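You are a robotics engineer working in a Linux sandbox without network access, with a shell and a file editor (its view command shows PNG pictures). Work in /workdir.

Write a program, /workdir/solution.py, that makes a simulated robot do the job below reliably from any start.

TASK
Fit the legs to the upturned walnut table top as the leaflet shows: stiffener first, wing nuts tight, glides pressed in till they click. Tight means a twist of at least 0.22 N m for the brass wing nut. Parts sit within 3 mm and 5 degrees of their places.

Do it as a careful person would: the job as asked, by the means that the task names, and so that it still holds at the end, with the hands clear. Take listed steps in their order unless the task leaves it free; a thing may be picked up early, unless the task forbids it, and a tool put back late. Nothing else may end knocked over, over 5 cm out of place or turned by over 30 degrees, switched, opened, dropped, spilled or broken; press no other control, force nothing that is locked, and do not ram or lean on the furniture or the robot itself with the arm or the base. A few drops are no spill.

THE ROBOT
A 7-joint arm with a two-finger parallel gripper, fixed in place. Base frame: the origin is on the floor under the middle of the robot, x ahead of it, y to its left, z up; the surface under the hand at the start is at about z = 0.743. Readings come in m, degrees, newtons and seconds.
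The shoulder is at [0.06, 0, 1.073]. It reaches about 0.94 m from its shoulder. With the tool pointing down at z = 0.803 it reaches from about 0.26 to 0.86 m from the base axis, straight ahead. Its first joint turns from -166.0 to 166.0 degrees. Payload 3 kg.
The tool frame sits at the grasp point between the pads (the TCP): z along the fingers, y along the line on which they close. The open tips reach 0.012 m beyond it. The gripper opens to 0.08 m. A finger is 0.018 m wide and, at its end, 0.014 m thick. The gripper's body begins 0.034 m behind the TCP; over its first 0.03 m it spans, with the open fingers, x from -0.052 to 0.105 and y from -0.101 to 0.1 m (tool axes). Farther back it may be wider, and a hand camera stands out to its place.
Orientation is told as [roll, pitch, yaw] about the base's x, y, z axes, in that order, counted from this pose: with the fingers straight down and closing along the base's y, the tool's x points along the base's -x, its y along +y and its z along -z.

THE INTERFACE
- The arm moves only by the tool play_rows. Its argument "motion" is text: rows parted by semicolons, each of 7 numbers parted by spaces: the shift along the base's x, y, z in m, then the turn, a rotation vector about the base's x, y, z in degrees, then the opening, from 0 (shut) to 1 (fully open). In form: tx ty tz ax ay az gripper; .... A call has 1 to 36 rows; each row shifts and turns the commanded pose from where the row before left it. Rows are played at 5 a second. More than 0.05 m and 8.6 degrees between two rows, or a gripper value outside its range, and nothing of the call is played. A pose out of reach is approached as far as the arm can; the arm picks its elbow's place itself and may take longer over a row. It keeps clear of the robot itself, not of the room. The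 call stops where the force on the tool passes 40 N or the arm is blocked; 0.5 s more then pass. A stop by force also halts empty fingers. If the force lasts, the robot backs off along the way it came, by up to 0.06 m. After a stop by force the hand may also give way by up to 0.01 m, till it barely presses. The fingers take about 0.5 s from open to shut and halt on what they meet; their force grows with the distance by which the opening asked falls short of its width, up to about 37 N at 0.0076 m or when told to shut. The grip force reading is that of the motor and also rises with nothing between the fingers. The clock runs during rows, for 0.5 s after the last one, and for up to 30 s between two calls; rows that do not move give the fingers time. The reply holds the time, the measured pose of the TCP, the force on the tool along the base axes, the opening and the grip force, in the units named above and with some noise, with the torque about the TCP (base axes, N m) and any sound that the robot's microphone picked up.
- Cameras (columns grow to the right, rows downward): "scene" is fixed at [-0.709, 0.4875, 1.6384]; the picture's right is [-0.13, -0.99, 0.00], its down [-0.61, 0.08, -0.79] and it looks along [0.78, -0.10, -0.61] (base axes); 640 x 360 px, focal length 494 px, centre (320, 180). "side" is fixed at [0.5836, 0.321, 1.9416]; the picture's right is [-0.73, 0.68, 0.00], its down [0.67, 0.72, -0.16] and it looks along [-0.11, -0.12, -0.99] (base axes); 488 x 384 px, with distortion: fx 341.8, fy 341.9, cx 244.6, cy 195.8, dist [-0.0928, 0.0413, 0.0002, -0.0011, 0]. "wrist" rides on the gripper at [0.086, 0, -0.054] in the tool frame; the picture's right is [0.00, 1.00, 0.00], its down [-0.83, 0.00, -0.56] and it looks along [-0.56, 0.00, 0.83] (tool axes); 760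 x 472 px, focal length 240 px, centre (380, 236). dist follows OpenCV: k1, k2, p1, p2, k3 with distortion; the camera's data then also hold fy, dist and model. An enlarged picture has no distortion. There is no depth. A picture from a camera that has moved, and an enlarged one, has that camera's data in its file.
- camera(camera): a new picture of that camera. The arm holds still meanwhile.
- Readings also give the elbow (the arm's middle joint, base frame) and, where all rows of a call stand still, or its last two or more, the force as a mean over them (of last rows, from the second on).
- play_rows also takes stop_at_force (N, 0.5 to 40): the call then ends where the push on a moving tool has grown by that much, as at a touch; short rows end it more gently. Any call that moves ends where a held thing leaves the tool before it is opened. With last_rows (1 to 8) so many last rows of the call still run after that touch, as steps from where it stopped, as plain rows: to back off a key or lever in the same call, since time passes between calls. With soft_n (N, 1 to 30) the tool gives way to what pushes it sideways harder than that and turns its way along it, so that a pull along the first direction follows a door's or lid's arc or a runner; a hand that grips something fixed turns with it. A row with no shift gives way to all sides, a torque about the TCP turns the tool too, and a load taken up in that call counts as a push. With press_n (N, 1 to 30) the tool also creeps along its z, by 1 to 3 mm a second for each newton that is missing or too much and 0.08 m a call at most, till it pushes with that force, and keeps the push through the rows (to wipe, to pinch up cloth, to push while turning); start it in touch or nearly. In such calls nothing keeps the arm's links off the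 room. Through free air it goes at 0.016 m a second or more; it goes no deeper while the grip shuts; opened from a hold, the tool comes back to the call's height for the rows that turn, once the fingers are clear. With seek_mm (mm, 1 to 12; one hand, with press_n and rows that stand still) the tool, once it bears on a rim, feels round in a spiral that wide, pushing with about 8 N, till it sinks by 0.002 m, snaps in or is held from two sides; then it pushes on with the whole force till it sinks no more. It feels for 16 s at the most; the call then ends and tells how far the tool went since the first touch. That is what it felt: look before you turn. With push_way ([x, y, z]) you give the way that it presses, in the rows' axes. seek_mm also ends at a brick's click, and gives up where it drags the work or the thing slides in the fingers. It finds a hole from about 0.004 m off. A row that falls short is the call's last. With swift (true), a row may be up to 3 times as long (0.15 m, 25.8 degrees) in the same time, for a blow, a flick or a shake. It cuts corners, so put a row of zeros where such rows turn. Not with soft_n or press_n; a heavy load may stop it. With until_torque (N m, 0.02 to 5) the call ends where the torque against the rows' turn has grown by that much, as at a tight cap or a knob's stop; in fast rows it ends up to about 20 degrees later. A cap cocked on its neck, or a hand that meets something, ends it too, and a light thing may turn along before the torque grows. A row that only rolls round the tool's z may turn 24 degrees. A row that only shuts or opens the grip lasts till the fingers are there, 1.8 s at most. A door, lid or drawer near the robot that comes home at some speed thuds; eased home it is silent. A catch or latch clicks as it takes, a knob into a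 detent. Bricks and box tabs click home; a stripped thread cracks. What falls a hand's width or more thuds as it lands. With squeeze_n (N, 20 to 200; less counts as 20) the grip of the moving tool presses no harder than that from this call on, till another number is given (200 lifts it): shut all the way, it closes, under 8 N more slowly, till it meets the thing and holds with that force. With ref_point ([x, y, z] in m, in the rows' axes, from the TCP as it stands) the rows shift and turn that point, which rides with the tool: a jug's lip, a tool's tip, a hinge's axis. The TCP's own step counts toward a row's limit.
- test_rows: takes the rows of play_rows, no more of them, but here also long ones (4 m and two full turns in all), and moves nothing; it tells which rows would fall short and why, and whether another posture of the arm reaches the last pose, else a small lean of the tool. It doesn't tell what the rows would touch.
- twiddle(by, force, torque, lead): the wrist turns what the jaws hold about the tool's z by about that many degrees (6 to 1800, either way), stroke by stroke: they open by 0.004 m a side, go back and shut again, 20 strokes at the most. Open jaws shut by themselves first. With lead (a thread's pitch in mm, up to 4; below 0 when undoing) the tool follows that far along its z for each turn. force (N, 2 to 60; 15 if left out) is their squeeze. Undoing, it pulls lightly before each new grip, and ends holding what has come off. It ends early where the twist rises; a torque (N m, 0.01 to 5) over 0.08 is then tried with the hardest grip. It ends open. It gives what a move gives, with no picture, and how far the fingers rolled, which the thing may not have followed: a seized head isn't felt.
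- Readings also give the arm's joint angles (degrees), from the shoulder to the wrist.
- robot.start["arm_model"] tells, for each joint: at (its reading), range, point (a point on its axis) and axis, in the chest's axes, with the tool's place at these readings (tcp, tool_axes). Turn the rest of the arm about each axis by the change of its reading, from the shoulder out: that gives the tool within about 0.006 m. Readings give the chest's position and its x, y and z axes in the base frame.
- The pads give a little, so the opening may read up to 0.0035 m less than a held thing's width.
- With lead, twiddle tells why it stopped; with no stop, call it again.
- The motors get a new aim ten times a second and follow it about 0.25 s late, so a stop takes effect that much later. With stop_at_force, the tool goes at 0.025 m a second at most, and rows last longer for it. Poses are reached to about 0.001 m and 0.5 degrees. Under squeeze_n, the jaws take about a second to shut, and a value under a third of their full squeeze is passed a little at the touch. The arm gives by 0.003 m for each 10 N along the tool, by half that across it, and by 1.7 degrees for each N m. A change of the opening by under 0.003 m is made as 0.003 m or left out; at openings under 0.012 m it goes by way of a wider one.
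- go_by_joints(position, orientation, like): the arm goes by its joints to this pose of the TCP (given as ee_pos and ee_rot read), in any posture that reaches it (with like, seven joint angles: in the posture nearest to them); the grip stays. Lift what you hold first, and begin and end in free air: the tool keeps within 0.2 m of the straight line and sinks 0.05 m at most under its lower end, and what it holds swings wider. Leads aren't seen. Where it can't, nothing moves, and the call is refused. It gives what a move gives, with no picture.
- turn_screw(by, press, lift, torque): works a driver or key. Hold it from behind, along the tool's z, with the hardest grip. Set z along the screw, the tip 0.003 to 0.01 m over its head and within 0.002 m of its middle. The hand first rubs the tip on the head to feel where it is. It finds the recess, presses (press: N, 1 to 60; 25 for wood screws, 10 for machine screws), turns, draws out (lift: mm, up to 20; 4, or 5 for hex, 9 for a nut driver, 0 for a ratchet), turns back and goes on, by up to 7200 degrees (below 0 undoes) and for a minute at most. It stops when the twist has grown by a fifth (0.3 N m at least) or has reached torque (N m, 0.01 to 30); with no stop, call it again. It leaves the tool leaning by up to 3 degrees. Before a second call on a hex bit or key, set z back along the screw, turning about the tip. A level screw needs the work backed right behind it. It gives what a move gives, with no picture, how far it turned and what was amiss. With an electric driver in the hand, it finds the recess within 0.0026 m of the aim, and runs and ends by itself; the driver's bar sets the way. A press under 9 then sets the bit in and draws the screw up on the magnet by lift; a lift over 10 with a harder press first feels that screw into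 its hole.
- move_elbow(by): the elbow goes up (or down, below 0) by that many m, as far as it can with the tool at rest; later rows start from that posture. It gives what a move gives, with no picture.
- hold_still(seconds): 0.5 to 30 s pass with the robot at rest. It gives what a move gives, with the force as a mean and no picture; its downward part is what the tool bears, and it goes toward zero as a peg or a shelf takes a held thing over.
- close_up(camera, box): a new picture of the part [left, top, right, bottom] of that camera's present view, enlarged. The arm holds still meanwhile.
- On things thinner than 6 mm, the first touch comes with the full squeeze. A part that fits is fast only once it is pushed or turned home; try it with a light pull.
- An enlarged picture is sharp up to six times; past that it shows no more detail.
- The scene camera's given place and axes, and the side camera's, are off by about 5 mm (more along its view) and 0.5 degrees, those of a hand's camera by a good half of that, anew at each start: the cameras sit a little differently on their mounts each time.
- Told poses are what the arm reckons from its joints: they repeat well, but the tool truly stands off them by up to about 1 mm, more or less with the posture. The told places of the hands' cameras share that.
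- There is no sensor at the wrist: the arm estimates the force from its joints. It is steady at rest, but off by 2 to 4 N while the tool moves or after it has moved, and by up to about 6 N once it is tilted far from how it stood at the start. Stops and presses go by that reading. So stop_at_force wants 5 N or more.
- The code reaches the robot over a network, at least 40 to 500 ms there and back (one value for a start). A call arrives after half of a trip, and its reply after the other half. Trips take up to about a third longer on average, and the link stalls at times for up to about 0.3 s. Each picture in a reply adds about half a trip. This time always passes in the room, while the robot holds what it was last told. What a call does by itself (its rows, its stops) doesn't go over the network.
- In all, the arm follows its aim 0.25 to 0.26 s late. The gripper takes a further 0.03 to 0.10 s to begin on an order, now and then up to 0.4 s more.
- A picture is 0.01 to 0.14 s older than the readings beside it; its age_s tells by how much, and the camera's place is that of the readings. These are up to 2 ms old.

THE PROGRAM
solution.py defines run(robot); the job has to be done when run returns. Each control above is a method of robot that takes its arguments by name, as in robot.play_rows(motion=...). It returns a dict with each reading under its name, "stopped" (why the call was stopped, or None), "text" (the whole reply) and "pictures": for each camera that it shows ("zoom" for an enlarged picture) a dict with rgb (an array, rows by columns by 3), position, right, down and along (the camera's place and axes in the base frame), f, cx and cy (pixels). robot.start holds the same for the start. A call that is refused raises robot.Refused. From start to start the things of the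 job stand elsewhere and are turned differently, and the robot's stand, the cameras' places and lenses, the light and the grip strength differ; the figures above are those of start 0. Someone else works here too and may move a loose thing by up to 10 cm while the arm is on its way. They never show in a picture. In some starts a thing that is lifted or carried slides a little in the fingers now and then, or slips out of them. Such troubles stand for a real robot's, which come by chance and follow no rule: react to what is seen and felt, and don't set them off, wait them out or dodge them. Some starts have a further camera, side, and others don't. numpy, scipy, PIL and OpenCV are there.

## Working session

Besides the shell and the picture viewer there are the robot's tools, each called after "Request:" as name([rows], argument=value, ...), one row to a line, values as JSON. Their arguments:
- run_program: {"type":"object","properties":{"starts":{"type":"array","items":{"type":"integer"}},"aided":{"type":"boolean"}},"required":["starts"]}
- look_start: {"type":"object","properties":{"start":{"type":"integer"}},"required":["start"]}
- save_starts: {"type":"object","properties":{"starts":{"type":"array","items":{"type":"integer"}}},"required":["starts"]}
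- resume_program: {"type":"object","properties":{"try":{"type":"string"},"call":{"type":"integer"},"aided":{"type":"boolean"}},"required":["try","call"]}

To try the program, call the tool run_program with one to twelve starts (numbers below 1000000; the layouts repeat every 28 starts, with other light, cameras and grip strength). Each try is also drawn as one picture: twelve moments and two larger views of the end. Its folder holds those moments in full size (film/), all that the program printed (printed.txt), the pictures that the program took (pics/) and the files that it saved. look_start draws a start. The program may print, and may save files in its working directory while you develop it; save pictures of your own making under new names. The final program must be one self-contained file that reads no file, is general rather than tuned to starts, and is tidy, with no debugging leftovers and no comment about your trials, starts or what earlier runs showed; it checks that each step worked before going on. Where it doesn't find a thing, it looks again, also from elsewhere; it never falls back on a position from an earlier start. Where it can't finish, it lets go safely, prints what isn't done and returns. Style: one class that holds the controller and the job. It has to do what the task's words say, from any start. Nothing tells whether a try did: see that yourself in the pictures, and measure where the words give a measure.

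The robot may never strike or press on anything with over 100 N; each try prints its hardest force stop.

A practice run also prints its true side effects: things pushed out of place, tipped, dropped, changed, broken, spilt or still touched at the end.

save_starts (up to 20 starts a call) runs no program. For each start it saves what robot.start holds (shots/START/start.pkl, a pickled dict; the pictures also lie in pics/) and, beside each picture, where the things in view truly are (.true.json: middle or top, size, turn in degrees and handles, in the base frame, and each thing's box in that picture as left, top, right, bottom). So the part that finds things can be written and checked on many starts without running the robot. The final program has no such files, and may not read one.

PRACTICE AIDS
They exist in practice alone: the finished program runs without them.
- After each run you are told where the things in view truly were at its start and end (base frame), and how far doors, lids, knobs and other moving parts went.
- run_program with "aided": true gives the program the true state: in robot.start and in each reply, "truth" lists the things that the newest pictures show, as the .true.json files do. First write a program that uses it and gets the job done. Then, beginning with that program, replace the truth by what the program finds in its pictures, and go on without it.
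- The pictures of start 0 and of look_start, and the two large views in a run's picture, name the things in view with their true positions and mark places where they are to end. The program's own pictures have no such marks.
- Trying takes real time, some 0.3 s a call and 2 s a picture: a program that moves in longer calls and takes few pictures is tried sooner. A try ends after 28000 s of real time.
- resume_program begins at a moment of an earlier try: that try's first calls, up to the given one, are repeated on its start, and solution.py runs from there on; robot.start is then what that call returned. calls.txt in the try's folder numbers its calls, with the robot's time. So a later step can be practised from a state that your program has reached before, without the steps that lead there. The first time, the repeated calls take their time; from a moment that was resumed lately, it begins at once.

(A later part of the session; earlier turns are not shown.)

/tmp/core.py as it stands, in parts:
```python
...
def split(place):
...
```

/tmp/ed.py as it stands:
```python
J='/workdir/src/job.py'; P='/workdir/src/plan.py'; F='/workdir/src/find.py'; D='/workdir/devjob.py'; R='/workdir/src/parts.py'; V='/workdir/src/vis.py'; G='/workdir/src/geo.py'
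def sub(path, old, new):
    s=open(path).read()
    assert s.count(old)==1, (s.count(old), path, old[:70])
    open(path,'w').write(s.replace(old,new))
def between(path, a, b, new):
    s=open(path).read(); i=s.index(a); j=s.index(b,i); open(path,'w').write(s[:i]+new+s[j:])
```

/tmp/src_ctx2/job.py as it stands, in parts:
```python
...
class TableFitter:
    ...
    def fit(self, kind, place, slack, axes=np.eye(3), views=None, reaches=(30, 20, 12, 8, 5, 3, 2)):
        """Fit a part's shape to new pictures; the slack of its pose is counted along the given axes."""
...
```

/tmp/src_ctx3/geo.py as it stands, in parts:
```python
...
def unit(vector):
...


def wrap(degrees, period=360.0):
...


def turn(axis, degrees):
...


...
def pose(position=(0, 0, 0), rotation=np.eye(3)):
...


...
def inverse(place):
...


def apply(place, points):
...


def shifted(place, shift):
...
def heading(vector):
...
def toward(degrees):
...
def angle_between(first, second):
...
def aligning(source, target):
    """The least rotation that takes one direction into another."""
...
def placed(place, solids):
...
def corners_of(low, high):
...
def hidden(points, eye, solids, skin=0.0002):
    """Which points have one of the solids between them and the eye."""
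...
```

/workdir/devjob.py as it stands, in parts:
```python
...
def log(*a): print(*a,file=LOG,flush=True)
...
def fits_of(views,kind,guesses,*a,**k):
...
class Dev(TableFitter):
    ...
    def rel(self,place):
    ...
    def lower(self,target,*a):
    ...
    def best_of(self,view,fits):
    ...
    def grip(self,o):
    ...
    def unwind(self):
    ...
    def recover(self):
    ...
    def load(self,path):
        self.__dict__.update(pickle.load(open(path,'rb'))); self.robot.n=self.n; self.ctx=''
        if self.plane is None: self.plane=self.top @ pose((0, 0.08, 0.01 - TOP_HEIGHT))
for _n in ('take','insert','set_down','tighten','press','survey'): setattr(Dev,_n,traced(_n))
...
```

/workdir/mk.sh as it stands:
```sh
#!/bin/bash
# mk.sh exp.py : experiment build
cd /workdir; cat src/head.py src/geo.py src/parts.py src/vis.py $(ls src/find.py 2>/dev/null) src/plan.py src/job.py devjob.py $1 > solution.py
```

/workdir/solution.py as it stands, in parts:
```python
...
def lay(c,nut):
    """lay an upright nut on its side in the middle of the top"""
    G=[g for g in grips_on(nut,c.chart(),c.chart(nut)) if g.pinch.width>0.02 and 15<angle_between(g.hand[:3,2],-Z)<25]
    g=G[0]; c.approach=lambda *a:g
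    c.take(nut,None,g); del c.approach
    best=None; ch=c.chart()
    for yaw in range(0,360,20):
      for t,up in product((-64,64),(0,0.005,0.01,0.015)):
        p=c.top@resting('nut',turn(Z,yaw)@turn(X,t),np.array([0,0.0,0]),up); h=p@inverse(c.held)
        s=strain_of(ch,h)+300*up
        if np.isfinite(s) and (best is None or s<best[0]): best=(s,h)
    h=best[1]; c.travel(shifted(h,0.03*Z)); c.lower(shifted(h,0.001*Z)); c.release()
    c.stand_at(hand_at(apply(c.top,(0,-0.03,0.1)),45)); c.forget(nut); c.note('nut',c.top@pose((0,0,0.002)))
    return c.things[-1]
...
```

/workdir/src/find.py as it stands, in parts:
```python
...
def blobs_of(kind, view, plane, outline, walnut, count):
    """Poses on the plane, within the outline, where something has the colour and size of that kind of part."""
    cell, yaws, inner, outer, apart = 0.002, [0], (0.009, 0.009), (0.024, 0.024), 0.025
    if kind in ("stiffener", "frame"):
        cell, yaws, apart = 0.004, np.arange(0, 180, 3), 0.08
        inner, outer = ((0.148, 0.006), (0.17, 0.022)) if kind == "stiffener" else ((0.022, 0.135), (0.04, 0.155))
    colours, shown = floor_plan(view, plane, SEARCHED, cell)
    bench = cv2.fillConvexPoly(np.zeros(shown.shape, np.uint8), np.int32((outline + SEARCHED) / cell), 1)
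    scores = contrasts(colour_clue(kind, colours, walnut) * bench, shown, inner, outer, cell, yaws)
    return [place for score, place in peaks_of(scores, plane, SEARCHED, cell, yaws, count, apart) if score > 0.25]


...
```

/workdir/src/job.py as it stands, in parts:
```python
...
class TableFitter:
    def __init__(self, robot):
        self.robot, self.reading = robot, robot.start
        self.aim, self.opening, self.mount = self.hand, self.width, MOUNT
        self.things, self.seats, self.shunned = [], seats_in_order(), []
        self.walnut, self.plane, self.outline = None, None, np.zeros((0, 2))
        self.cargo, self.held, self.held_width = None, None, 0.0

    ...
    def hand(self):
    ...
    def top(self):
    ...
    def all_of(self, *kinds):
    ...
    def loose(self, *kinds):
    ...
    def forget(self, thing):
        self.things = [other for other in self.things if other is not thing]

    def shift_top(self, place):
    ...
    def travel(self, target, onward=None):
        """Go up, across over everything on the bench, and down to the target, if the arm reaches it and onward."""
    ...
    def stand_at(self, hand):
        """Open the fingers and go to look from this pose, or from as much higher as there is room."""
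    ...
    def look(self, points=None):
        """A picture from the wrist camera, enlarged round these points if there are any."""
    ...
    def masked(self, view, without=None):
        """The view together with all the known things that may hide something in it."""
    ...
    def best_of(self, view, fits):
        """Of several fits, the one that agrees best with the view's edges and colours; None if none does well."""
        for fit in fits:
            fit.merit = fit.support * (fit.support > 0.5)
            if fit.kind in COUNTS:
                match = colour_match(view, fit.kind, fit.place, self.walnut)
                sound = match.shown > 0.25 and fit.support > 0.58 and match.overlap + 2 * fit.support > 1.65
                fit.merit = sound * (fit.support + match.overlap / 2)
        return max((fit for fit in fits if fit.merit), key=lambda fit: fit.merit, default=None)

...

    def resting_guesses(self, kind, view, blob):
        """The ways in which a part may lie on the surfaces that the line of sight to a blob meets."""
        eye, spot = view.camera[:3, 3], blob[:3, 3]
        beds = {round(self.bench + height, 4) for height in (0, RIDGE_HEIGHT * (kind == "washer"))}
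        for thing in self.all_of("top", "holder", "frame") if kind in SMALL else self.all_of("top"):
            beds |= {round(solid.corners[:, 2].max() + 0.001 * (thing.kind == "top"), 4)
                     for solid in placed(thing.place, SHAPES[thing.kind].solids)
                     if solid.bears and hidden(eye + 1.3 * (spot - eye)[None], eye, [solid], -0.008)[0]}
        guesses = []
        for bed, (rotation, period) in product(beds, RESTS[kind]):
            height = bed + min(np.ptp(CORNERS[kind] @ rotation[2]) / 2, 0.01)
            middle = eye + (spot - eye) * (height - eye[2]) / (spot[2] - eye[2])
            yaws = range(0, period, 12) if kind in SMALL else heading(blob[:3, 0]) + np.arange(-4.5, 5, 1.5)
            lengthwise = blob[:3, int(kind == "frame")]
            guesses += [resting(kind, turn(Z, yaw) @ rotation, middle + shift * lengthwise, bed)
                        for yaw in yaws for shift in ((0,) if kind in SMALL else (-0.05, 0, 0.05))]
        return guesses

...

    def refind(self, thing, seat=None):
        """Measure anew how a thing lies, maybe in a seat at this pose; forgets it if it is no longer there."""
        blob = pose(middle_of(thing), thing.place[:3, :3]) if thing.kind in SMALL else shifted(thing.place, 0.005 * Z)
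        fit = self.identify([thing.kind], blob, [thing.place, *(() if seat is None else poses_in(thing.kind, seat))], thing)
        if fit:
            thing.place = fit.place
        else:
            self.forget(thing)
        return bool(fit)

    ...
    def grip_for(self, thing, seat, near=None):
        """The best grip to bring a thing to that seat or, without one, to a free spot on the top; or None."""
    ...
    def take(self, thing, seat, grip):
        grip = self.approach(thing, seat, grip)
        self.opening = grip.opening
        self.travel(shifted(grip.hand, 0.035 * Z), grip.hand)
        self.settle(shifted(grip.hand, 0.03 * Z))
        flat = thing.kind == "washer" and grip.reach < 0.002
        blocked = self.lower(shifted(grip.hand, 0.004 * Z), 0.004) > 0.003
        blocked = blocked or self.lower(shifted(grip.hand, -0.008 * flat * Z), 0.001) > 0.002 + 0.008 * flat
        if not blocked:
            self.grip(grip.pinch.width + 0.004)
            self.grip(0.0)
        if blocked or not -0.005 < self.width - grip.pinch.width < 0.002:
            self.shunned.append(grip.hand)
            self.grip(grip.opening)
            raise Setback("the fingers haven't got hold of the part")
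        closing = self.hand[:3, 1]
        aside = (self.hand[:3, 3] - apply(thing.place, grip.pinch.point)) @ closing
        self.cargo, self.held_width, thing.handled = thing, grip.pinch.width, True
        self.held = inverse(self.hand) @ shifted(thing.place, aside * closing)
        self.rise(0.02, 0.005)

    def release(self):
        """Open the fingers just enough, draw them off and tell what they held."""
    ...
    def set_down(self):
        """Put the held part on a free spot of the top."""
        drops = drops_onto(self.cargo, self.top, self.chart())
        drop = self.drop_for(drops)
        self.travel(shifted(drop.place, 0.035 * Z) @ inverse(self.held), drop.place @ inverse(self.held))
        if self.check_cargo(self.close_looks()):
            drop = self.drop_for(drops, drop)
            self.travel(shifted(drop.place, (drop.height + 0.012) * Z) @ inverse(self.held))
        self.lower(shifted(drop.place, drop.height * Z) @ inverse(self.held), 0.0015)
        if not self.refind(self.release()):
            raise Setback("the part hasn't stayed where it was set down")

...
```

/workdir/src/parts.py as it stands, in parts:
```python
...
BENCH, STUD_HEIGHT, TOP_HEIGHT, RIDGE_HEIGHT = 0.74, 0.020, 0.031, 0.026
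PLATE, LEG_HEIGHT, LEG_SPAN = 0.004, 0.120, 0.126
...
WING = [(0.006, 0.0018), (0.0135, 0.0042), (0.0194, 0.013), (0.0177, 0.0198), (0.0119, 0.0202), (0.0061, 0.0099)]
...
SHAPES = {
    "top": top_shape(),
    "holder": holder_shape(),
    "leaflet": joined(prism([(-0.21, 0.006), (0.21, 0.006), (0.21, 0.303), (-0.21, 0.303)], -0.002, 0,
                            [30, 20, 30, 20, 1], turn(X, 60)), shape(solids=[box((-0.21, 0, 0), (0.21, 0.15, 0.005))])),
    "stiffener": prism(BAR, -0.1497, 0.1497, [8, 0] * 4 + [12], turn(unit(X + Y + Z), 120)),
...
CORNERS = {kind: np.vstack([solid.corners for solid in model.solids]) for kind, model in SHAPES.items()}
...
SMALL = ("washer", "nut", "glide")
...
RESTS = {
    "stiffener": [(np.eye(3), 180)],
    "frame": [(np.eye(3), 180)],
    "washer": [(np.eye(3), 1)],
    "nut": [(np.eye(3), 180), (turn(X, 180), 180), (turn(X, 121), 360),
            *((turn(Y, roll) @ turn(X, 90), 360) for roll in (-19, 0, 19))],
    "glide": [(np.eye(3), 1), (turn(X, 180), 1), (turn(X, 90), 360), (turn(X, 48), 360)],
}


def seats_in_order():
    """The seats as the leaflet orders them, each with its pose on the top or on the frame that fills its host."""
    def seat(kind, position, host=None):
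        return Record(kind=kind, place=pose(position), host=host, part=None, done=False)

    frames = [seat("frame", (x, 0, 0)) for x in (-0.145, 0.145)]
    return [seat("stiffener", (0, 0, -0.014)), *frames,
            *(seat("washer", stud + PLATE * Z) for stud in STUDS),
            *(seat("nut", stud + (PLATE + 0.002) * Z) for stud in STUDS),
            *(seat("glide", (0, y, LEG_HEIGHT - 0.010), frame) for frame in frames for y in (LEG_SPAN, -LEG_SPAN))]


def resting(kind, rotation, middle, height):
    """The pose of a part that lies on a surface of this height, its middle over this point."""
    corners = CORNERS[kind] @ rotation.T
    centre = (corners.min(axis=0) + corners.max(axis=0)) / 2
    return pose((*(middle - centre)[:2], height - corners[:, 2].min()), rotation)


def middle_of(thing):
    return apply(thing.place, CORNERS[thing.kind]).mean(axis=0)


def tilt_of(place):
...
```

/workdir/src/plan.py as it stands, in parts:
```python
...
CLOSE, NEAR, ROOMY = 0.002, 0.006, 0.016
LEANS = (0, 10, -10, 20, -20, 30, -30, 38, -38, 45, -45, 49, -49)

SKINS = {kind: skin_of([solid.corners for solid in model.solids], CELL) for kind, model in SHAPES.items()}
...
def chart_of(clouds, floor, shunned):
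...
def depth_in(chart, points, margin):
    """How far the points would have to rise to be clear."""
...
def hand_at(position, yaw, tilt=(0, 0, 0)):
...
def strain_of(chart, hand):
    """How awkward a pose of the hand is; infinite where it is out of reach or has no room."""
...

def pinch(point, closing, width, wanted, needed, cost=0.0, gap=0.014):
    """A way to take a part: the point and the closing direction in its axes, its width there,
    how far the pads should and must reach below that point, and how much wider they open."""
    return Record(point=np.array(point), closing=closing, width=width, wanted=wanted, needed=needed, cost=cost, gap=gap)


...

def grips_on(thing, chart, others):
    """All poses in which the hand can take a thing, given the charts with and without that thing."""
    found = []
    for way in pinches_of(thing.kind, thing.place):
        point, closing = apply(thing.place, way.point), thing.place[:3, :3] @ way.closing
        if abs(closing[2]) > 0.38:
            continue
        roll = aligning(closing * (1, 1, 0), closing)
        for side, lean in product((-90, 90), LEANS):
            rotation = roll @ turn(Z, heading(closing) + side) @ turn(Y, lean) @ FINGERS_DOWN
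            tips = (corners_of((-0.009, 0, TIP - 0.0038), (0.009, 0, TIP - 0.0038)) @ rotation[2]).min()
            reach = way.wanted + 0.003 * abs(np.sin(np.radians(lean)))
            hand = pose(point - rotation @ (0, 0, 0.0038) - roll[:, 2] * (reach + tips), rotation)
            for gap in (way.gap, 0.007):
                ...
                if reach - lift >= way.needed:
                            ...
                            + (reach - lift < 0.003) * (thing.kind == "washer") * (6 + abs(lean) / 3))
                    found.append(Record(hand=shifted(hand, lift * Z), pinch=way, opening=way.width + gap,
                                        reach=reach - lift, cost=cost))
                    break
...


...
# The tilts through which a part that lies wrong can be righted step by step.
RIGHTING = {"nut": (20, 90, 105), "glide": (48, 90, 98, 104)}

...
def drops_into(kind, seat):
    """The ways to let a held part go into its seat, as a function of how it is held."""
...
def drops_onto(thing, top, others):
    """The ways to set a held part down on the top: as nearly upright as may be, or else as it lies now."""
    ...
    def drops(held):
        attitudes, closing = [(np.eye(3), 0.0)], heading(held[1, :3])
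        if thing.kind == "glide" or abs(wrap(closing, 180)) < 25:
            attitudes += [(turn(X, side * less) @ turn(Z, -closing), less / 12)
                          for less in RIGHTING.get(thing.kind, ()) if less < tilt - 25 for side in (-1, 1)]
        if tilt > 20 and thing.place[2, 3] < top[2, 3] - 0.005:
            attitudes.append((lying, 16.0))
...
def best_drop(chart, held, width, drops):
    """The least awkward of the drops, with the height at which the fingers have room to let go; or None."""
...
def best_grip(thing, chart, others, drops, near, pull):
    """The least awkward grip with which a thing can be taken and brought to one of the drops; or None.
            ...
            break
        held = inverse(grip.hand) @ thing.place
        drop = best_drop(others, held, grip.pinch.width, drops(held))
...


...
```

```bash
cd /workdir; awk '($1+0>=190 && $1+0<=260)' runs/025_start2/log.txt | grep -v " test" | cut -c1-170 | head -30; ls runs/025_start2 runs/025_start2/dbg | tail -32; for d in runs/02[3-9]* runs/03*; do f=$d/log.txt; [ -f $f ] || continue; echo -n "$(basename $d) $(grep -c 'shut pos' $f)/$(grep -c LOST $f)  "; done; nproc; python -c "import mujoco" 
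```

```text
191    refind frame OK [  -1.4 -105.7    0.7] yaw -90 tilt 0.1 sup 0.95 shown 0.74 ovl 0.91 | 2nd frame 0.44 0.44 tilt 0
195   lower off [-0.55 -0.28 -0.06  0.02  0.1  -0.12] F [-0.6 -0.1 -0.9]
196   lower off [-0.55 -0.28 -0.26  0.02  0.1  -0.12] F [ 0.1  0.1 -0.8]
198   shut pos [ 394.  -142.2  864.8] lag [-0.6 -0.2 -0.3 -0.   0.1 -0.1] F [-0.05 -0.19 -0.68] T [0.04 0.03 0.15] w 0.0215  
199 >> set_down t=197
204    check_cargo frame NO slip [12.41 -0.79  8.23  0.3   7.2   0.36] sup 0.31 shown 0.51 ovl 0.80 | 2nd frame 0.30 0.81 tilt 5
206 STOP pos [ 395.2 -144.7  895.6] lag [0. 0. 0. 0. 0. 0.] F [-1.1  2.6  1. ] T [-0.27  0.01  0.  ] w 0.023 stopped in row 7: the force on the tool passed its limit at 4
206 SETBACK in set_down stopped in row 7: the force on the tool passed its limit at 40 N (the readings are from after the stop); the commanded pose is now the measured on
206 >> recover t=206
206 >> set_down t=206
211    check_cargo frame NO slip [15.8  -0.21  7.05  0.08 10.92  1.67] sup 0.38 shown 0.36 ovl 0.80 | 2nd frame 0.35 0.84 tilt 3
213 STOP pos [ 606.7 -144.4  895.7] lag [0. 0. 0. 0. 0. 0.] F [-8.75  4.24 41.31] T [-0.21 -0.02  0.04] w 0.023 stopped in row 8: the force on the tool passed its limit a
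213 SETBACK in set_down stopped in row 8: the force on the tool passed its limit at 45 N (the readings are from after the stop); the commanded pose is now the measured on
213 >> recover t=215
213 >> set_down t=215
218    check_cargo frame NO slip [17.38  3.    0.36 -1.44 10.92  0.73] sup 0.29 shown 0.34 ovl 0.81 | 2nd frame 0.28 0.86 tilt 4
220 STOP pos [606.6 -78.4 895.3] lag [0. 0. 0. 0. 0. 0.] F [-8.33 -0.8  40.21] T [-0.15  0.01 -0.01] w 0.023 stopped in row 8: the force on the tool passed its limit at 4
220 SETBACK in set_down stopped in row 8: the force on the tool passed its limit at 47 N (the readings are from after the stop); the commanded pose is now the measured on
220 >> recover t=224
220 >> set_down t=224
222 forget frame [-68.6 -33.5  36.7] yaw -40 tilt 7.7
222 LOST pos [547.5 -28.3 914.6] lag [0. 0. 0. 0. 0. 0.] F [-0.2  1.1 -0.2] T [-0.04  0.06 -0.01] w 0.0 stopped in row 10: the held thing left the tool; the commanded pos
222 SETBACK in set_down the part has slipped out of the fingers
222 >> recover t=226
226    scan frame NO [-618.9  286.8  -31.6] yaw -0 tilt 0.0 sup 0.27 shown 0.67 ovl 0.56 | 2nd frame 0.20 0.66 tilt 0
227    scan frame NO [-340.5  -27.1  -31.2] yaw 27 tilt 0.0 sup 0.38 shown 0.28 ovl 0.47 | 2nd frame 0.37 0.55 tilt 0
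227 >> survey t=232
231    scan no fits
232    scan frame NO [-48.4 163.5   0.2] yaw 36 tilt 0.0 sup 0.27 shown 0.34 ovl 0.33 | 2nd frame 0.26 0.37 tilt 0
236    scan frame NO [  0.5  78.4 -30.9] yaw 47 tilt 0.1 sup 0.22 shown 0.82 ovl 0.16 | 2nd frame 0.22 0.23 tilt 0
0185_refind_frame_ok.jpg
0191_refind_frame_ok.jpg
0204_check_cargo_frame_no.jpg
0211_check_cargo_frame_no.jpg
0218_check_cargo_frame_no.jpg
0226_scan_frame_no.jpg
0227_scan_frame_no.jpg
0231_scan_none.jpg
0232_scan_frame_no.jpg
0236_scan_frame_no.jpg
0237_scan_frame_no.jpg
0241_scan_frame_no.jpg
0242_scan_frame_no.jpg
0246_scan_none.jpg
0247_scan_frame_no.jpg
0251_scan_none.jpg
0252_scan_none.jpg
0256_scan_frame_no.jpg
0257_scan_frame_no.jpg
0261_scan_frame_no.jpg
0262_scan_frame_no.jpg
0266_scan_frame_no.jpg
0267_scan_frame_no.jpg
0271_scan_frame_no.jpg
0272_scan_frame_no.jpg
0276_scan_none.jpg
0277_scan_frame_no.jpg
0281_scan_none.jpg
0282_scan_none.jpg
0285_refind_frame_ok.jpg
0298_check_cargo_frame_no.jpg
0305_refind_frame_no.jpg
023_start2 6/1  024_start2 0/0  025_start2 6/1  025_start3 6/0  026_start3 14/0  026_start6 6/0  027_start6 0/0  028_start3 0/0  029_start3 0/0  030_start3 0/0  031_start3 9/0  032_start3 0/0  033_start3 1/0  034_start0 12/3  034_start1 11/0  035_start0 18/1  035_start5 15/4  036_start3 3/1  037_start3 1/0  038_start3 6/0  039_start3 6/0  2
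```

```bash
cd /workdir; cat > /tmp/basin.py <<'EOF'
exec(open('/workdir/dev.py').read())
# inelastic rigid body on a plane, impulse based
hub=np.array([[8*np.cos(a),8*np.sin(a),z] for a in np.radians(np.arange(0,360,36)) for z in (0,10)])
W=np.array([[s*x*1e3,y,z*1e3] for x,z in WING for y in (-1.8,1.8) for s in (-1,1)])
P=np.vstack([hub,W])*1e-3
g=np.stack(np.meshgrid(*[np.arange(-20,21,0.5)*1e-3]*3),-1).reshape(-1,3)
ins=np.zeros(len(g),bool)
for s in SHAPES['nut'].solids: ins|=(g@s.planes[:,:3].T+s.planes[:,3]).max(1)<0
ins&=np.hypot(g[:,0],g[:,1])>0.0043
q=g[ins]; com=q.mean(0); q=q-com; I=np.eye(3)*(q**2).sum(1).mean()-q.T@q/len(q); print('com',com*1e3)
P=P[ConvexHull(P).vertices]-com
def sim(R,h,mu=0.5,dt=0.0005,T=0.5):
    n=len(R); z=-(np.einsum('nij,pj->npi',R,P)[...,2]).min(1)+h; v=np.zeros((n,3)); w=np.random.randn(n,3)*0.3
    for _ in range(int(T/dt)):
        v[:,2]-=9.8*dt; r=np.einsum('nij,pj->npi',R,P); Ii=np.einsum('nij,jk,nlk->nil',R,np.linalg.inv(I),R)
        idx=np.argsort(r[...,2],1)[:,:3]; acc=np.zeros((n,3,3))
        for it in range(3):
          for k in range(3):
            c=r[np.arange(n),idx[:,k]]; gap=z+c[:,2]
            for a in (2,0,1):
                e=np.eye(3)[a]; ce=np.cross(c,e); Ic=np.einsum('nij,nj->ni',Ii,ce); m=1+(Ic*ce).sum(1)
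                vel=v[:,a]+(w*ce).sum(1)
                if a==2: new=np.maximum(0,acc[:,k,2]-(vel+np.where(gap>0,gap/dt,0.1*gap/dt))/m)
                else: new=np.clip(acc[:,k,a]-vel/m,-mu*acc[:,k,2],mu*acc[:,k,2])
                d=new-acc[:,k,a]; acc[:,k,a]=new; v[:,a]+=d; w+=Ic*d[:,None]
        z+=v[:,2]*dt; R=Rotation.from_rotvec(w*dt).as_matrix()@R
    return R[:,2,2]>0.9
tilts=(30,40,50,60,70,80,90,100,110); spins=(0,20,30,40,50,60,70,80,90); N=8
for h in (0.001,0.008):
    R=np.array([turn(np.random.randn(3),2)@turn(X,t)@turn(Z,s) for t in tilts for s in spins for _ in range(N)])
    ok=sim(R,h).reshape(len(tilts),len(spins),N).sum(2); print('h',h,'spins',spins)
    for t,o in zip(tilts,ok): print(t,o)
EOF
time python /tmp/basin.py; ls runs/026_start3/st
```

```text
com [0.    0.    7.972]
h 0.001 spins (0, 20, 30, 40, 50, 60, 70, 80, 90)
30 [8 8 8 8 8 8 8 8 8]
40 [8 8 8 8 7 8 8 8 8]
50 [0 0 0 0 0 7 8 8 8]
60 [0 0 0 0 0 0 1 5 6]
70 [0 0 0 0 0 3 0 2 0]
80 [0 0 0 0 0 0 0 1 1]
90 [0 0 0 0 0 0 0 0 0]
100 [0 0 0 0 0 0 0 0 1]
110 [0 0 0 0 0 0 0 0 0]
h 0.008 spins (0, 20, 30, 40, 50, 60, 70, 80, 90)
30 [8 8 8 8 8 8 8 8 8]
40 [8 8 8 8 8 8 8 8 5]
50 [0 0 1 0 1 2 0 5 0]
60 [0 0 0 0 0 1 0 2 2]
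70 [0 0 0 0 0 2 0 1 4]
80 [0 0 0 0 0 0 0 0 3]
90 [0 0 0 0 0 0 1 1 1]
100 [0 0 0 0 0 0 1 0 0]
110 [0 0 0 0 0 0 0 1 0]
c0058.pkl
c0086.pkl
c0110.pkl
c0138.pkl
c0168.pkl
c0192.pkl
c0217.pkl
c0247.pkl
c0271.pkl
c0295.pkl
c0320.pkl
c0478.pkl
c0503.pkl
c0592.pkl
c0611.pkl
c0705.pkl
c0776.pkl
c0844.pkl
real	0m13.003s
user	0m12.496s
sys	0m0.498s
```

```bash
cd /workdir; python - <<'EOF'
import glob,re,numpy as np
for f in sorted(glob.glob('runs/0[23]*/log.txt')):
    out=[];n=0
    for l in open(f):
        m=re.search(r'check_cargo (\w+) (OK|NO) slip \[([^\]]*)\]',l)
        if m:
            v=np.array(m[3].split(),float); n+=1
            if np.linalg.norm(v[:3])>1.8 or np.abs(v[3:5]).max()>4: out.append('   %s %s %s %s'%(l.split()[0],m[1],m[2],v.round(1)))
    if n: print(f,n); print('\n'.join(out[:7])) if out else 0
EOF
```

```text
runs/021_start2/log.txt 21
   107 stiffener OK [ 2.2  0.  -0.4  0.   0.3  0. ]
   179 frame NO [ 2.6 -0.2  2.7  0.3  3.2 -0.5]
   205 frame OK [-1.5 -0.5  3.5  0.2 -0.3 -0.1]
runs/023_start2/log.txt 6
   277 washer OK [ 1.7 -0.1 -2.8  1.   2.7  0.2]
   280 washer OK [-1.7  0.   1.2  1.2 -3.1  0.3]
   418 washer OK [ -0.6  -0.   -0.6  -0.2 -16.4  -0.1]
runs/024_start2/log.txt 12
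   285 washer OK [ 1.9 -0.  -1.7 -0.6  1.4 -0.1]
runs/025_start2/log.txt 13
   204 frame NO [12.4 -0.8  8.2  0.3  7.2  0.4]
   211 frame NO [15.8 -0.2  7.   0.1 10.9  1.7]
   218 frame NO [17.4  3.   0.4 -1.4 10.9  0.7]
   298 frame NO [-23.    5.7  -0.4  -2.8  -7.6  -0.4]
runs/025_start3/log.txt 10
runs/026_start3/log.txt 53
runs/026_start6/log.txt 12
   75 stiffener OK [ 0.5  0.3 -1.9 -0.4  1.4 -0.1]
   174 stiffener OK [ 0.5  0.3 -1.8 -0.4  1.4 -0.1]
   206 stiffener OK [ 0.7  0.3 -1.8 -0.3  2.1 -0.2]
runs/031_start3/log.txt 29
runs/033_start3/log.txt 8
runs/034_start0/log.txt 18
   191 washer OK [ 0.2 -0.2 -1.1  1.   4.8 -0.2]
runs/034_start1/log.txt 22
runs/035_start0/log.txt 34
   74 stiffener OK [ 6.6  0.   5.6 -0.2 10.4  0.2]
   78 stiffener OK [ 1.8 -0.1  1.2  0.2  2.6  0. ]
   260 washer OK [-1.8  0.1  2.2 -1.2 -0.4 -0.2]
runs/035_start5/log.txt 23
   146 frame OK [  0.5 -10.5   9.7   5.3  -0.1  -0. ]
   151 frame OK [-0.1 -1.8  1.6  0.9 -0.   0. ]
   179 frame OK [ 0.8 -9.9  9.   5.  -0.3 -0.1]
runs/036_start3/log.txt 11
```

```bash
cd /workdir; cp -r src /tmp/src_ctx5; cat > /tmp/c1.py <<'EOF'
exec(open('/tmp/ed.py').read())
sub(R,'''    "glide": [(np.eye(3), 1), (turn(X, 180), 1), (turn(X, 90), 360), (turn(X, 48), 360)],
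}
''','''    "glide": [(np.eye(3), 1), (turn(X, 180), 1), (turn(X, 90), 360), (turn(X, 48), 360)],
}

# Further attitudes, of parts that have fallen over or onto the edge of something.
ASKEW = {
    "stiffener": [(turn(Y, pitch), 180) for pitch in (-12, -9, -6, -3, 3, 6, 9, 12)],
    "frame": [(turn(X, pitch) @ turn(Y, side * roll), 180) for pitch in range(-12, 13, 4) for side in (-1, 1)
              for roll in (0, 9, 18, 72, 80, 88, 96, 104, 112)[side < 0:]],
    "washer": [(turn(X, tilt), 360) for tilt in (9, 18, 28, 40, 54, 70)],
    "nut": [(turn(toward(way), 17) @ rotation, 360) for rotation, _ in RESTS["nut"][::2] for way in (0, 90, 180, 270)],
    "glide": [(turn(X, tilt), 360) for tilt in (15, 32, 68, 108, 126, 144, 162)],
}
CENTRES = {"stiffener": 0.007 * Z, "frame": PLATE * Z, "washer": 0.001 * Z, "nut": 0.009 * Z, "glide": 0.014 * Z}
''')
between(R,'def resting(','def middle_of','''def resting(kind, rotation, centre, height):
    """The pose of a part that lies on a surface of this height, its centre over this point."""
    return pose((*(centre - rotation @ CENTRES[kind])[:2], height - (CORNERS[kind] @ rotation[2]).min()), rotation)


''')
between(J,'    def resting_guesses','    def refind','''    def resting_guesses(self, kind, attitudes, view, blob):
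        """The ways in which a part may lie on the surfaces that the line of sight to a blob meets."""
        eye, spot = view.camera[:3, 3], blob[:3, 3]
        beds = {round(self.bench + height, 4) for height in (0, RIDGE_HEIGHT * (kind == "washer"))}
        for thing in self.all_of("top", "holder", "frame") if kind in SMALL else self.all_of("top"):
            beds |= {round(solid.corners[:, 2].max() + 0.001 * (thing.kind == "top"), 4)
                     for solid in placed(thing.place, SHAPES[thing.kind].solids)
                     if solid.bears and hidden(eye + 1.3 * (spot - eye)[None], eye, [solid], -0.008)[0]}
        guesses = []
        for bed, (rotation, period) in product(beds, attitudes):
            height = apply(resting(kind, rotation, spot, bed), CENTRES[kind])[2]
            centre = eye + (spot - eye) * (height - eye[2]) / (spot[2] - eye[2])
            yaws = range(0, period, 12) if kind in SMALL else heading(blob[:3, 0]) + np.arange(-4.5, 5, 1.5)
            lengthwise = blob[:3, int(kind == "frame")]
            guesses += [resting(kind, turn(Z, yaw) @ rotation, centre + shift * lengthwise, bed)
                        for yaw in yaws for shift in ((0,) if kind in SMALL else (-0.05, 0, 0.05))]
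        return guesses

    def identify(self, kinds, blob, hints=(), without=None):
        """Enlarge a spot and find which of these kinds of part lies there, and how; None if none does."""
        small = kinds[0] in SMALL
        around = blob[:3, 3] + corners_of((-0.024,) * 3, (0.024,) * 3) if small else apply(blob, CORNERS[kinds[0]])
        view = self.masked(self.look(around), without)
        reach, step, slack = (0.012, 0.001, (0.0007, 1.5, 1.5, 6)) if small else (0.028, 0.002, (0.0003, 0.2, 0.2, 3))
        fits = [fit for kind in kinds for fit in fits_of([view], kind, self.resting_guesses(kind, RESTS[kind], view, blob),
                                                         reach, step, (step, step, *slack), 6)]
        if hints:
            fits += fits_of([view], kinds[0], hints, 0.004, 0.0007, (step, step, *slack), 3)
        for kind in self.upset.intersection(kinds):
            if max((fit.support for fit in fits), default=0) < 0.8:
                fits += fits_of([view], kind, self.resting_guesses(kind, ASKEW[kind], view, blob), reach, step,
                                (step, step, step, 4, 4, 6), 8)
        others = [middle_of(thing) for thing in self.all_of(*kinds) if thing is not without]
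        return self.best_of(view, [fit for fit in fits if all(np.linalg.norm(middle_of(fit) - other) > 0.012
                                                              for other in others)])

''')
sub(J,'''        self.things, self.seats, self.shunned = [], seats_in_order(), []
''','''        self.things, self.seats, self.shunned, self.upset = [], seats_in_order(), [], set()
''')
sub(J,'''        self.things = [other for other in self.things if other is not thing]
''','''        """Give up a thing's pose; from now on things of its kind may lie anyhow."""
        self.things = [other for other in self.things if other is not thing]
        self.upset.add(thing.kind)
''')
sub(J,'match.shown > 0.25 and','match.shown > 0.12 and')
sub(F,'if score > 0.25]','if score > 0.2]')

# grips
between(P,'def pinch(','def grips_on','''def pinch(point, closing, width, wanted, needed, cost=0.0, gap=0.014, squared=None):
    """A way to take a part: the point and the closing direction in its axes, its width there, how far the pads should
    and must reach below that point, how much wider they open, and which of its axes they turn to lie between them."""
    return Record(point=np.array(point), closing=closing, width=width, wanted=wanted, needed=needed, cost=cost, gap=gap,
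                  turn=np.eye(3) if squared is None else aligning(squared, closing))


def pinches_of(kind, place):
    up = place[2, :3]
    across = unit(np.cross(Z, up)) if abs(up[2]) < 0.997 else X
    if kind == "stiffener":
        return [pinch((x, 0, 0.007), Y, 0.014, 0.0008, -0.001, 60 * abs(x)) for x in np.linspace(-0.08, 0.08, 9)]
    if kind == "frame":
        return [pinch((0, side * 0.1237, 0.095), turn(X, -9.8 * side) @ Y, 0.022, 0.014, 0.012, gap=0.024)
                for side in (-1, 1)]
    if kind == "nut" and abs(up[2]) < 0.75:
        return [pinch((0, 0, 0.013), unit(X - up[0] * up), 0.038, 0.012, 0.004),
                pinch((0, 0, 0.0075), unit(Z - up[2] * up), 0.015, 0.005, 0.002, 2, squared=Z)]
    if kind == "nut":
        return [pinch((0, 0, 0.015), X, 0.039, 0.008, 0.002, 2),
                *(pinch((0, 0, 0.005), toward(90 + yaw), 0.016, 0.0035, 0.0, abs(yaw) / 15) for yaw in range(-18, 19, 9))]
    closings = [turn(Z, yaw) @ across for yaw in range(0, 180, 15)]
    if kind == "washer":
        return [pinch(CENTRES[kind] + aside * np.cross(up, closing), closing, 0.024, 0.006, -0.0012, 200 * abs(aside))
                for closing in closings for aside in (0, -0.0055, 0.0055)]
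    if abs(up[2]) < 0.97:
        return [pinch((0, 0, 0.018), across, 0.026, 0.005, 0.002)]
    return [pinch((0, 0, 0.0155), closing, 0.026, 0.004, 0.002) for closing in closings]


''')
sub(P,'''        roll = aligning(closing * (1, 1, 0), closing)
''','''        roll = aligning(closing * (1, 1, 0), closing)
        gripped = thing.place @ pose(way.point, way.turn) @ pose(-way.point)
''')
sub(P,'''                    found.append(Record(hand=shifted(hand, lift * Z), pinch=way, opening=way.width + gap,
                                        reach=reach - lift, cost=cost))''','''                    found.append(Record(hand=shifted(hand, lift * Z), pinch=way, opening=way.width + gap,
                                        part=gripped, grounded=lift > 0.004, cost=cost))''')
sub(P,'held = inverse(grip.hand) @ thing.place','held = inverse(grip.hand) @ grip.part')
sub(P,'LEANS = (0, 10, -10, 20, -20, 30, -30, 38, -38, 45, -45, 49, -49)','LEANS = (0, *(side * lean for lean in (10, 19, 26, 34, 41, 45, 49) for side in (1, -1)))')
sub(P,'RIGHTING = {"nut": (20, 90, 105),','RIGHTING = {"nut": (20, 32, 40, 115),')
sub(P,'''        if thing.kind == "glide" or abs(wrap(closing, 180)) < 25:
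            attitudes += [(turn(X, side * less) @ turn(Z, -closing), less / 12)
                          for less in RIGHTING.get(thing.kind, ()) if less < tilt - 25 for side in (-1, 1)]
''','''        attitudes += [(turn(X, side * less) @ turn(Z, -closing), less / 12)
                      for less in RIGHTING.get(thing.kind, ()) if less < tilt - 25 for side in (-1, 1)]
''')
sub(J,'''        flat = thing.kind == "washer" and grip.reach < 0.002
        blocked = self.lower(shifted(grip.hand, 0.004 * Z), 0.004) > 0.003
        blocked = blocked or self.lower(shifted(grip.hand, -0.008 * flat * Z), 0.001) > 0.002 + 0.008 * flat
''','''        deeper = 0.008 * grip.grounded
        blocked = self.lower(shifted(grip.hand, 0.004 * Z), 0.004) > 0.003
        blocked = blocked or self.lower(shifted(grip.hand, -deeper * Z), 0.001) > 0.002 + deeper
''')
sub(J,'shifted(thing.place, aside * closing)','shifted(grip.part, aside * closing)')
sub(J,'''        if not self.refind(self.release()):
''','''        self.shunned.append(self.aim)
        if not self.refind(self.release()):
''')
sub(D,"        if self.plane is None:","        self.__dict__.setdefault('upset',set())\n        if self.plane is None:")
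EOF
python /tmp/c1.py; cat /tmp/plansim.py | head -50
```

```text
exec(open('/workdir/dev.py').read())
import sys,copy
L=pickle.load(open('/workdir/layouts.pkl','rb'))
def sim(th,verbose=True):
    top=th[0].place; bench=top[2,3]-TOP_HEIGHT
    wall=np.array([(x,y,0.6) for x in (-0.655,0.655) for y in np.arange(-0.2,0.5,0.002)])
    def chart(*wo): return chart_of([apply(t.place,SKINS[t.kind]) for t in th if not any(t is w for w in wo)]+[apply(top,wall)],bench,[])
    seats=seats_in_order(); out=[]; near=hand_at((0.4,0,1),0)
    for seat in seats:
        sp=(seat.host.part.place if seat.host else top)@seat.place
        for k in range(5):
            t0=time.time()
            loose=sorted([t for t in th if t.kind==seat.kind and not any(s.part is t for s in seats)],key=lambda t:np.linalg.norm(t.place[:3,3]-sp[:3,3]))
            ch=chart(); g=None
            for t in loose:
                g=best_grip(t,ch,chart(t),drops_into(t.kind,sp),near,0.003)
                if g: break
            if g:
                t.place=sp; seat.part=t; out.append('%s%.0f/%.1f%s'%(seat.kind[0],angle_between(g.hand[:3,2],-Z),g.cost,'w'*(g.pinch.width>0.03))+('(%.0fs)'%(time.time()-t0) if time.time()-t0>3 else '')); break
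            for t in loose:
                o=chart(t); dr=drops_onto(t,top,o); g=best_grip(t,ch,o,dr,near,0.003)
                if g: break
            if g:
                held=inverse(g.hand)@t.place; d=best_drop(o,held,g.pinch.width,dr(held)); out.append('STAGE-%s%.0f/%.1f->tilt%.0f'%(t.kind[0],angle_between(g.hand[:3,2],-Z),g.cost,tilt_of(d.place))+('(%.0fs)'%(time.time()-t0) if time.time()-t0>3 else '')); t.place=d.place
                if tilt_of(t.place)>92 and tilt_of(t.place)<110: t.place=resting(t.kind,turn(unit(np.cross(t.place[:3,2],Z)),tilt_of(t.place)-90)@t.place[:3,:3],middle_of(t),top[2,3])
            else:
                out.append('FAIL-%s%s'%(seat.kind,[(inverse(top)@t.place)[:2,3].round(2).tolist() for t in loose])); t=loose[0]; t.place=sp; seat.part=t; break
    return ' '.join(out)
if __name__=='__main__':
    for s in map(int,sys.argv[1:]):
        t=time.time(); print(s,sim(L[s]),'%.0fs'%(time.time()-t),flush=True)
```

```bash
cd /workdir; cat > /tmp/rightsim.py <<'EOF'
exec(open('/workdir/dev.py').read())
import sys,copy
L=pickle.load(open('/workdir/layouts.pkl','rb'))
def land(kind,p,z):
    t=tilt_of(p); R=p[:3,:3]
    if kind=='nut':
        if t<43: return resting(kind,aligning(R[:,2],Z)@R,p[:3,3],z)
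        yaw=heading(R[:,2])+90
        if t<105: return resting(kind,turn(Z,yaw)@turn(Y,np.random.choice([-18,18]))@turn(X,90),p[:3,3],z)
        if t<170: return resting(kind,turn(Z,yaw)@turn(X,121),p[:3,3],z)
        return p
    if kind=='glide':
        if t<10: return p
        yaw=heading(R[:,2])+90
        return resting(kind,turn(Z,yaw)@turn(X,48 if t<70 else 90 if t<112 else 180),p[:3,3],z)
def trial(th,kind,att,rng):
    th=copy.deepcopy(th); top=th[0].place; bench=top[2,3]-TOP_HEIGHT; seats=seats_in_order(); src=None
    for seat in seats:
        if seat.kind==kind: break
        t=next(t for t in th if t.kind==seat.kind and not any(s.part is t for s in seats)); seat.part=t; t.place=top@seat.place
    seat=[s for s in seats if s.kind==kind][rng.integers(4)]
    sp=(seat.host.part.place if seat.host else top)@seat.place
    t=[t for t in th if t.kind==kind][rng.integers(4)]
    wall=np.array([(x,y,0.6) for x in (-0.655,0.655) for y in np.arange(-0.2,0.5,0.002)]); sh=[]
    def chart(*wo): return chart_of([apply(t.place,SKINS[t.kind]) for t in th if not any(t is w for w in wo)]+[apply(top,wall)],bench,sh)
    o=chart(t); a=t.place[:3,3].copy()
    while True:
        u=np.clip(rng.uniform(-0.2,1.1),0,1); xy=a+(sp[:3,3]-a)*u+rng.normal(size=3)*0.025
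        loc=apply(inverse(top),xy); z=top[2,3] if abs(loc[0])<.2 and abs(loc[1])<.145 else bench
        p=resting(kind,turn(Z,rng.uniform(0,360))@att,xy,z)
        if depth_in(o,apply(p,SKINS[kind]),CLOSE)<0.0015: break
    t.place=p; out=['%s t%.0f'%((loc[:2]*1e3).round(),tilt_of(p))]; near=hand_at((0.4,0,1),0); t0=time.time()
    for k in range(7):
        ch=chart()
        g=best_grip(t,ch,o,drops_into(kind,sp),near,0.003)
        if g: return True,' '.join(out+['seat %.0fs'%(time.time()-t0)])
        dr=drops_onto(t,top,o); g=best_grip(t,ch,o,dr,near,0.003)
        if not g: return False,' '.join(out+['FAIL %.0fs'%(time.time()-t0)])
        held=inverse(g.hand)@g.part; d=best_drop(o,held,g.pinch.width,dr(held)); sh.append(shifted(d.place,d.height*Z)@inverse(held))
        out.append('w%.0f/l%.0f->t%.0f/l%.0f/h%.0f'%(g.pinch.width*1e3,angle_between(g.hand[:3,2],-Z),tilt_of(d.place),angle_between(sh[-1][:3,2],-Z),d.height*1e3)); t.place=land(kind,d.place,top[2,3])
    return False,' '.join(out+['LOOP'])
if __name__=='__main__':
    kind=sys.argv[1]; rng=np.random.default_rng(int(sys.argv[2])); A=[r for r,_ in RESTS[kind][1:]] or [np.eye(3)]
    if kind=='nut': A=[A[1],A[1],A[2],A[4],A[0]]
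    for i in range(int(sys.argv[3])):
        s=int(rng.integers(14)); ok,msg=trial(L[s],kind,A[i%len(A)],rng); print(s,msg,flush=True)
EOF
(timeout 500 python /tmp/rightsim.py nut 0 15 > /tmp/o1.txt 2>&1 &) ; timeout 500 python /tmp/rightsim.py nut 1 15 > /tmp/o2.txt 2>&1; sleep 20; cat /tmp/o1.txt /tmp/o2.txt
```

```text
11 [474.  28.] t121 w38/l0->t121/l0/h0 w15/l0->t90/l0/h0 seat 3s
3 [292.  20.] t121 w38/l0->t121/l0/h0 w15/l0->t90/l0/h0 w38/l10->t40/l40/h0 seat 5s
7 [357.  16.] t90 w38/l41->t20/l29/h0 seat 3s
10 [400. -60.] t90 w38/l19->t40/l31/h0 seat 2s
6 [227.  51.] t180 w39/l26->t115/l39/h5 w38/l0->t121/l0/h1 w15/l0->t90/l0/h0 w38/l34->t32/l24/h0 seat 7s
13 [343. -26.] t121 w38/l0->t121/l0/h0 w15/l0->t90/l0/h0 seat 3s
7 [368. -71.] t121 w38/l0->t121/l0/h0 w15/l0->t90/l0/h0 seat 3s
8 [49. 28.] t90 w38/l19->t40/l31/h0 seat 2s
11 [401. -92.] t90 seat 0s
0 [233.  23.] t180 w16/l19->t115/l46/h0 w38/l0->t121/l0/h1 w15/l0->t90/l0/h0 w38/l19->t40/l31/h0 seat 11s
12 [187. -41.] t121 w15/l10->t90/l0/h0 seat 1s
2 [334.  86.] t121 w38/l0->t121/l0/h0 w15/l0->t90/l0/h0 w38/l19->t32/l39/h0 seat 5s
2 [183.   4.] t90 seat 0s
0 [-94.  64.] t90 w15/l41->t90/l0/h0 w38/l26->t20/l44/h0 seat 2s
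1 [392. -63.] t180 w16/l26->t115/l39/h0 w38/l0->t121/l0/h1 w15/l0->t90/l0/h0 seat 13s
6 [300. 113.] t121 w38/l0->t121/l0/h0 w15/l0->t90/l0/h0 seat 3s
13 [ 60. -21.] t121 w38/l34->t40/l47/h0 seat 2s
6 [295. -49.] t90 seat 0s
4 [ 300. -102.] t90 w38/l10->t40/l40/h0 seat 3s
4 [ 346. -120.] t180 w16/l19->t115/l46/h0 w38/l0->t121/l0/h1 w15/l0->t90/l0/h0 w38/l19->t40/l31/h0 seat 15s
3 [69. 16.] t121 w38/l0->t121/l0/h0 w15/l0->t90/l0/h0 w38/l10->t40/l40/h0 seat 4s
8 [416. 192.] t121 FAIL 0s
7 [304.  25.] t90 w38/l19->t32/l39/h0 seat 2s
13 [197.  10.] t90 w15/l0->t90/l0/h0 seat 1s
12 [-84.  21.] t180 w16/l19->t115/l46/h0 w38/l26->t40/l55/h0 seat 4s
10 [ 379. -125.] t121 w38/l41->t32/l48/h0 seat 2s
5 [236.  63.] t121 w38/l0->t121/l0/h0 w38/l41->t40/l40/h0 seat 3s
1 [271. 189.] t90 w38/l10->t40/l40/h0 seat 2s
4 [254.  11.] t90 w38/l10->t40/l40/h0 seat 2s
9 [323.  88.] t180 w16/l19->t115/l46/h0 w38/l0->t121/l0/h1 w15/l0->t90/l0/h0 seat 11s
```

```bash
cd /workdir; cat > /tmp/e7.py <<'EOF'
def lay(c,nut,yaws):
    """lay an upright nut on its side in the middle of the top"""
    G=[g for g in grips_on(nut,c.chart(),c.chart(nut)) if g.pinch.width>0.02 and 15<angle_between(g.hand[:3,2],-Z)<28]
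    g=G[0]; c.approach=lambda *a:g
    try: c.take(nut,None,g)
    finally: del c.approach
    best=None; ch=c.chart()
    for yaw in yaws:
      for t,up in product((-66,66),(0,0.003,0.006,0.01)):
        p=c.top@resting('nut',turn(Z,yaw)@turn(X,t),np.array([0,0.04,0]),up); h=p@inverse(c.held)
        s=strain_of(ch,h)+300*up
        if np.isfinite(s) and (best is None or s<best[0]): best=(s,h)
    h=best[1]; c.travel(shifted(h,0.03*Z)); c.lower(shifted(h,0.001*Z)); c.release()
    c.refind(nut)
def run(robot):
    c=Dev(robot); c.load('/workdir/runs/026_start3/st/c0295.pkl'); c.limit=99
    c.unwind()
    n=0
    for k in range(14):
      try:
        c.unwind()
        nuts=sorted(c.loose('nut'),key=lambda t:np.linalg.norm(middle_of(t)-c.top[:3,3])); nut=nuts[0]
        if tilt_of(nut.place)<10:
            n+=1
            c.stand_at(hand_at(middle_of(nut)+0.08*Z,heading(middle_of(nut)))); c.refind(nut); lay(c,nut,range(n*50,n*50+100,20)); log('LAID',c.rel(nut.place),nut.place[2,:3]); continue
        g=c.grip_for(nut,None)
        log('PLAN',c.rel(nut.place),nut.place[2,:3],'w',g.pinch.width,'lean %.0f'%angle_between(g.hand[:3,2],-Z),'cost %.1f'%g.cost)
        c.take(nut,None,g); c.set_down(); log('RESULT',c.rel(nut.place))
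      except Setback as e:
        log('SB',e); c.recover()
EOF
./mk.sh /tmp/e7.py
```

```text
(no output)
```

Request:
resume_program(try="026_start3", call=295)

```text
start 3: the program crashed; ended at 477 s after 15 calls; force stops 0; side effects: tb nut0 is still touched; picture: runs/040_start3/film.png
truly, at the start (base frame, m): steel stiffener middle [0.636, 0.063, 0.747], turned 47.0 degrees; steel leg frame middle [0.204, 0.487, 0.8], turned -46.0 degrees; steel leg frame middle [0.592, 0.127, 0.8], turned -43.0 degrees; wide washer middle [0.088, 0.477, 0.767], turned -45.0 degrees; wide washer middle [0.131, 0.52, 0.767], turned -45.0 degrees; wide washer middle [0.173, 0.562, 0.767], turned -45.0 degrees; wide washer middle [0.216, 0.604, 0.767], turned -45.0 degrees; brass wing nut middle [0.733, 0.081, 0.75], turned -71.0 degrees; white glide middle [0.386, 0.643, 0.75], turned -109.0 degrees; brass wing nut middle [0.579, -0.072, 0.75], turned 100.0 degrees; white glide middle [0.179, 0.262, 0.75], turned -158.0 degrees; brass wing nut middle [0.779, 0.022, 0.75], turned 157.0 degrees; white glide middle [0.101, 0.695, 0.75], turned 118.0 degrees; brass wing nut middle [0.806, 0.273, 0.75], turned -134.0 degrees; white glide middle [0.359, 0.728, 0.75], turned 171.0 degrees; fittings holder middle [0.132, 0.561, 0.753], turned -45.0 degrees
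truly, at the end (base frame, m): steel stiffener middle [0.403, 0.304, 0.764], turned 135.0 degrees; steel leg frame middle [0.299, 0.406, 0.831], turned -45.0 degrees; steel leg frame middle [0.505, 0.2, 0.831], turned -45.0 degrees; wide washer middle [0.272, 0.378, 0.776], turned -15.0 degrees; wide washer middle [0.329, 0.434, 0.776], turned -15.0 degrees; brass wing nut middle [0.733, 0.081, 0.771], turned -71.0 degrees; white glide middle [0.386, 0.643, 0.75], turned -109.0 degrees; brass wing nut middle [0.579, -0.072, 0.75], turned 100.0 degrees; white glide middle [0.478, 0.378, 0.781], turned -113.0 degrees; brass wing nut middle [0.779, 0.022, 0.75], turned 157.0 degrees; white glide middle [0.101, 0.695, 0.75], turned 118.0 degrees; brass wing nut middle [0.806, 0.273, 0.75], turned -134.0 degrees; white glide middle [0.359, 0.728, 0.75], turned 171.0 degrees; walnut table top middle [0.403, 0.304, 0.766], turned -45.0 degrees; leaflet middle [0.669, 0.515, 0.873], turned -36.0 degrees
Traceback (most recent call last):
  File "solution.py", line 1839, in run
    c.stand_at(hand_at(middle_of(nut)+0.08*Z,heading(middle_of(nut)))); c.refind(nut); lay(c,nut,range(n*50,n*50+100,20)); log('LAID',c.rel(nut.place),nut.place[2,:3]); continue
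                                                                                       ~~~^^^^^^^^^^^^^^^^^^^^^^^^^^^^^^^
  File "solution.py", line 1827, in lay
    h=best[1]; c.travel(shifted(h,0.03*Z)); c.lower(shifted(h,0.001*Z)); c.release()
      ~~~~^^^
TypeError: 'NoneType' object is not subscriptable
```

```bash
cd /workdir; python - <<'EOF'
s=open('/tmp/e7.py').read()
s=s.replace("for yaw in yaws:","for yaw in range(0,360,20):").replace("s=strain_of(ch,h)+300*up","s=strain_of(ch,h)+300*up+abs(wrap(yaw-yaws[0]))/30").replace("(0,0.003,0.006,0.01)","(0,0.003,0.006,0.01,0.016)").replace("<28]","<40]")
s=s.replace("    g=G[0]; c.approach","    g=min(G,key=lambda g:abs(angle_between(g.hand[:3,2],-Z)-26)+g.cost); c.approach")
open('/tmp/e7.py','w').write(s)
EOF
./mk.sh /tmp/e7.py
```

```text
(no output)
```

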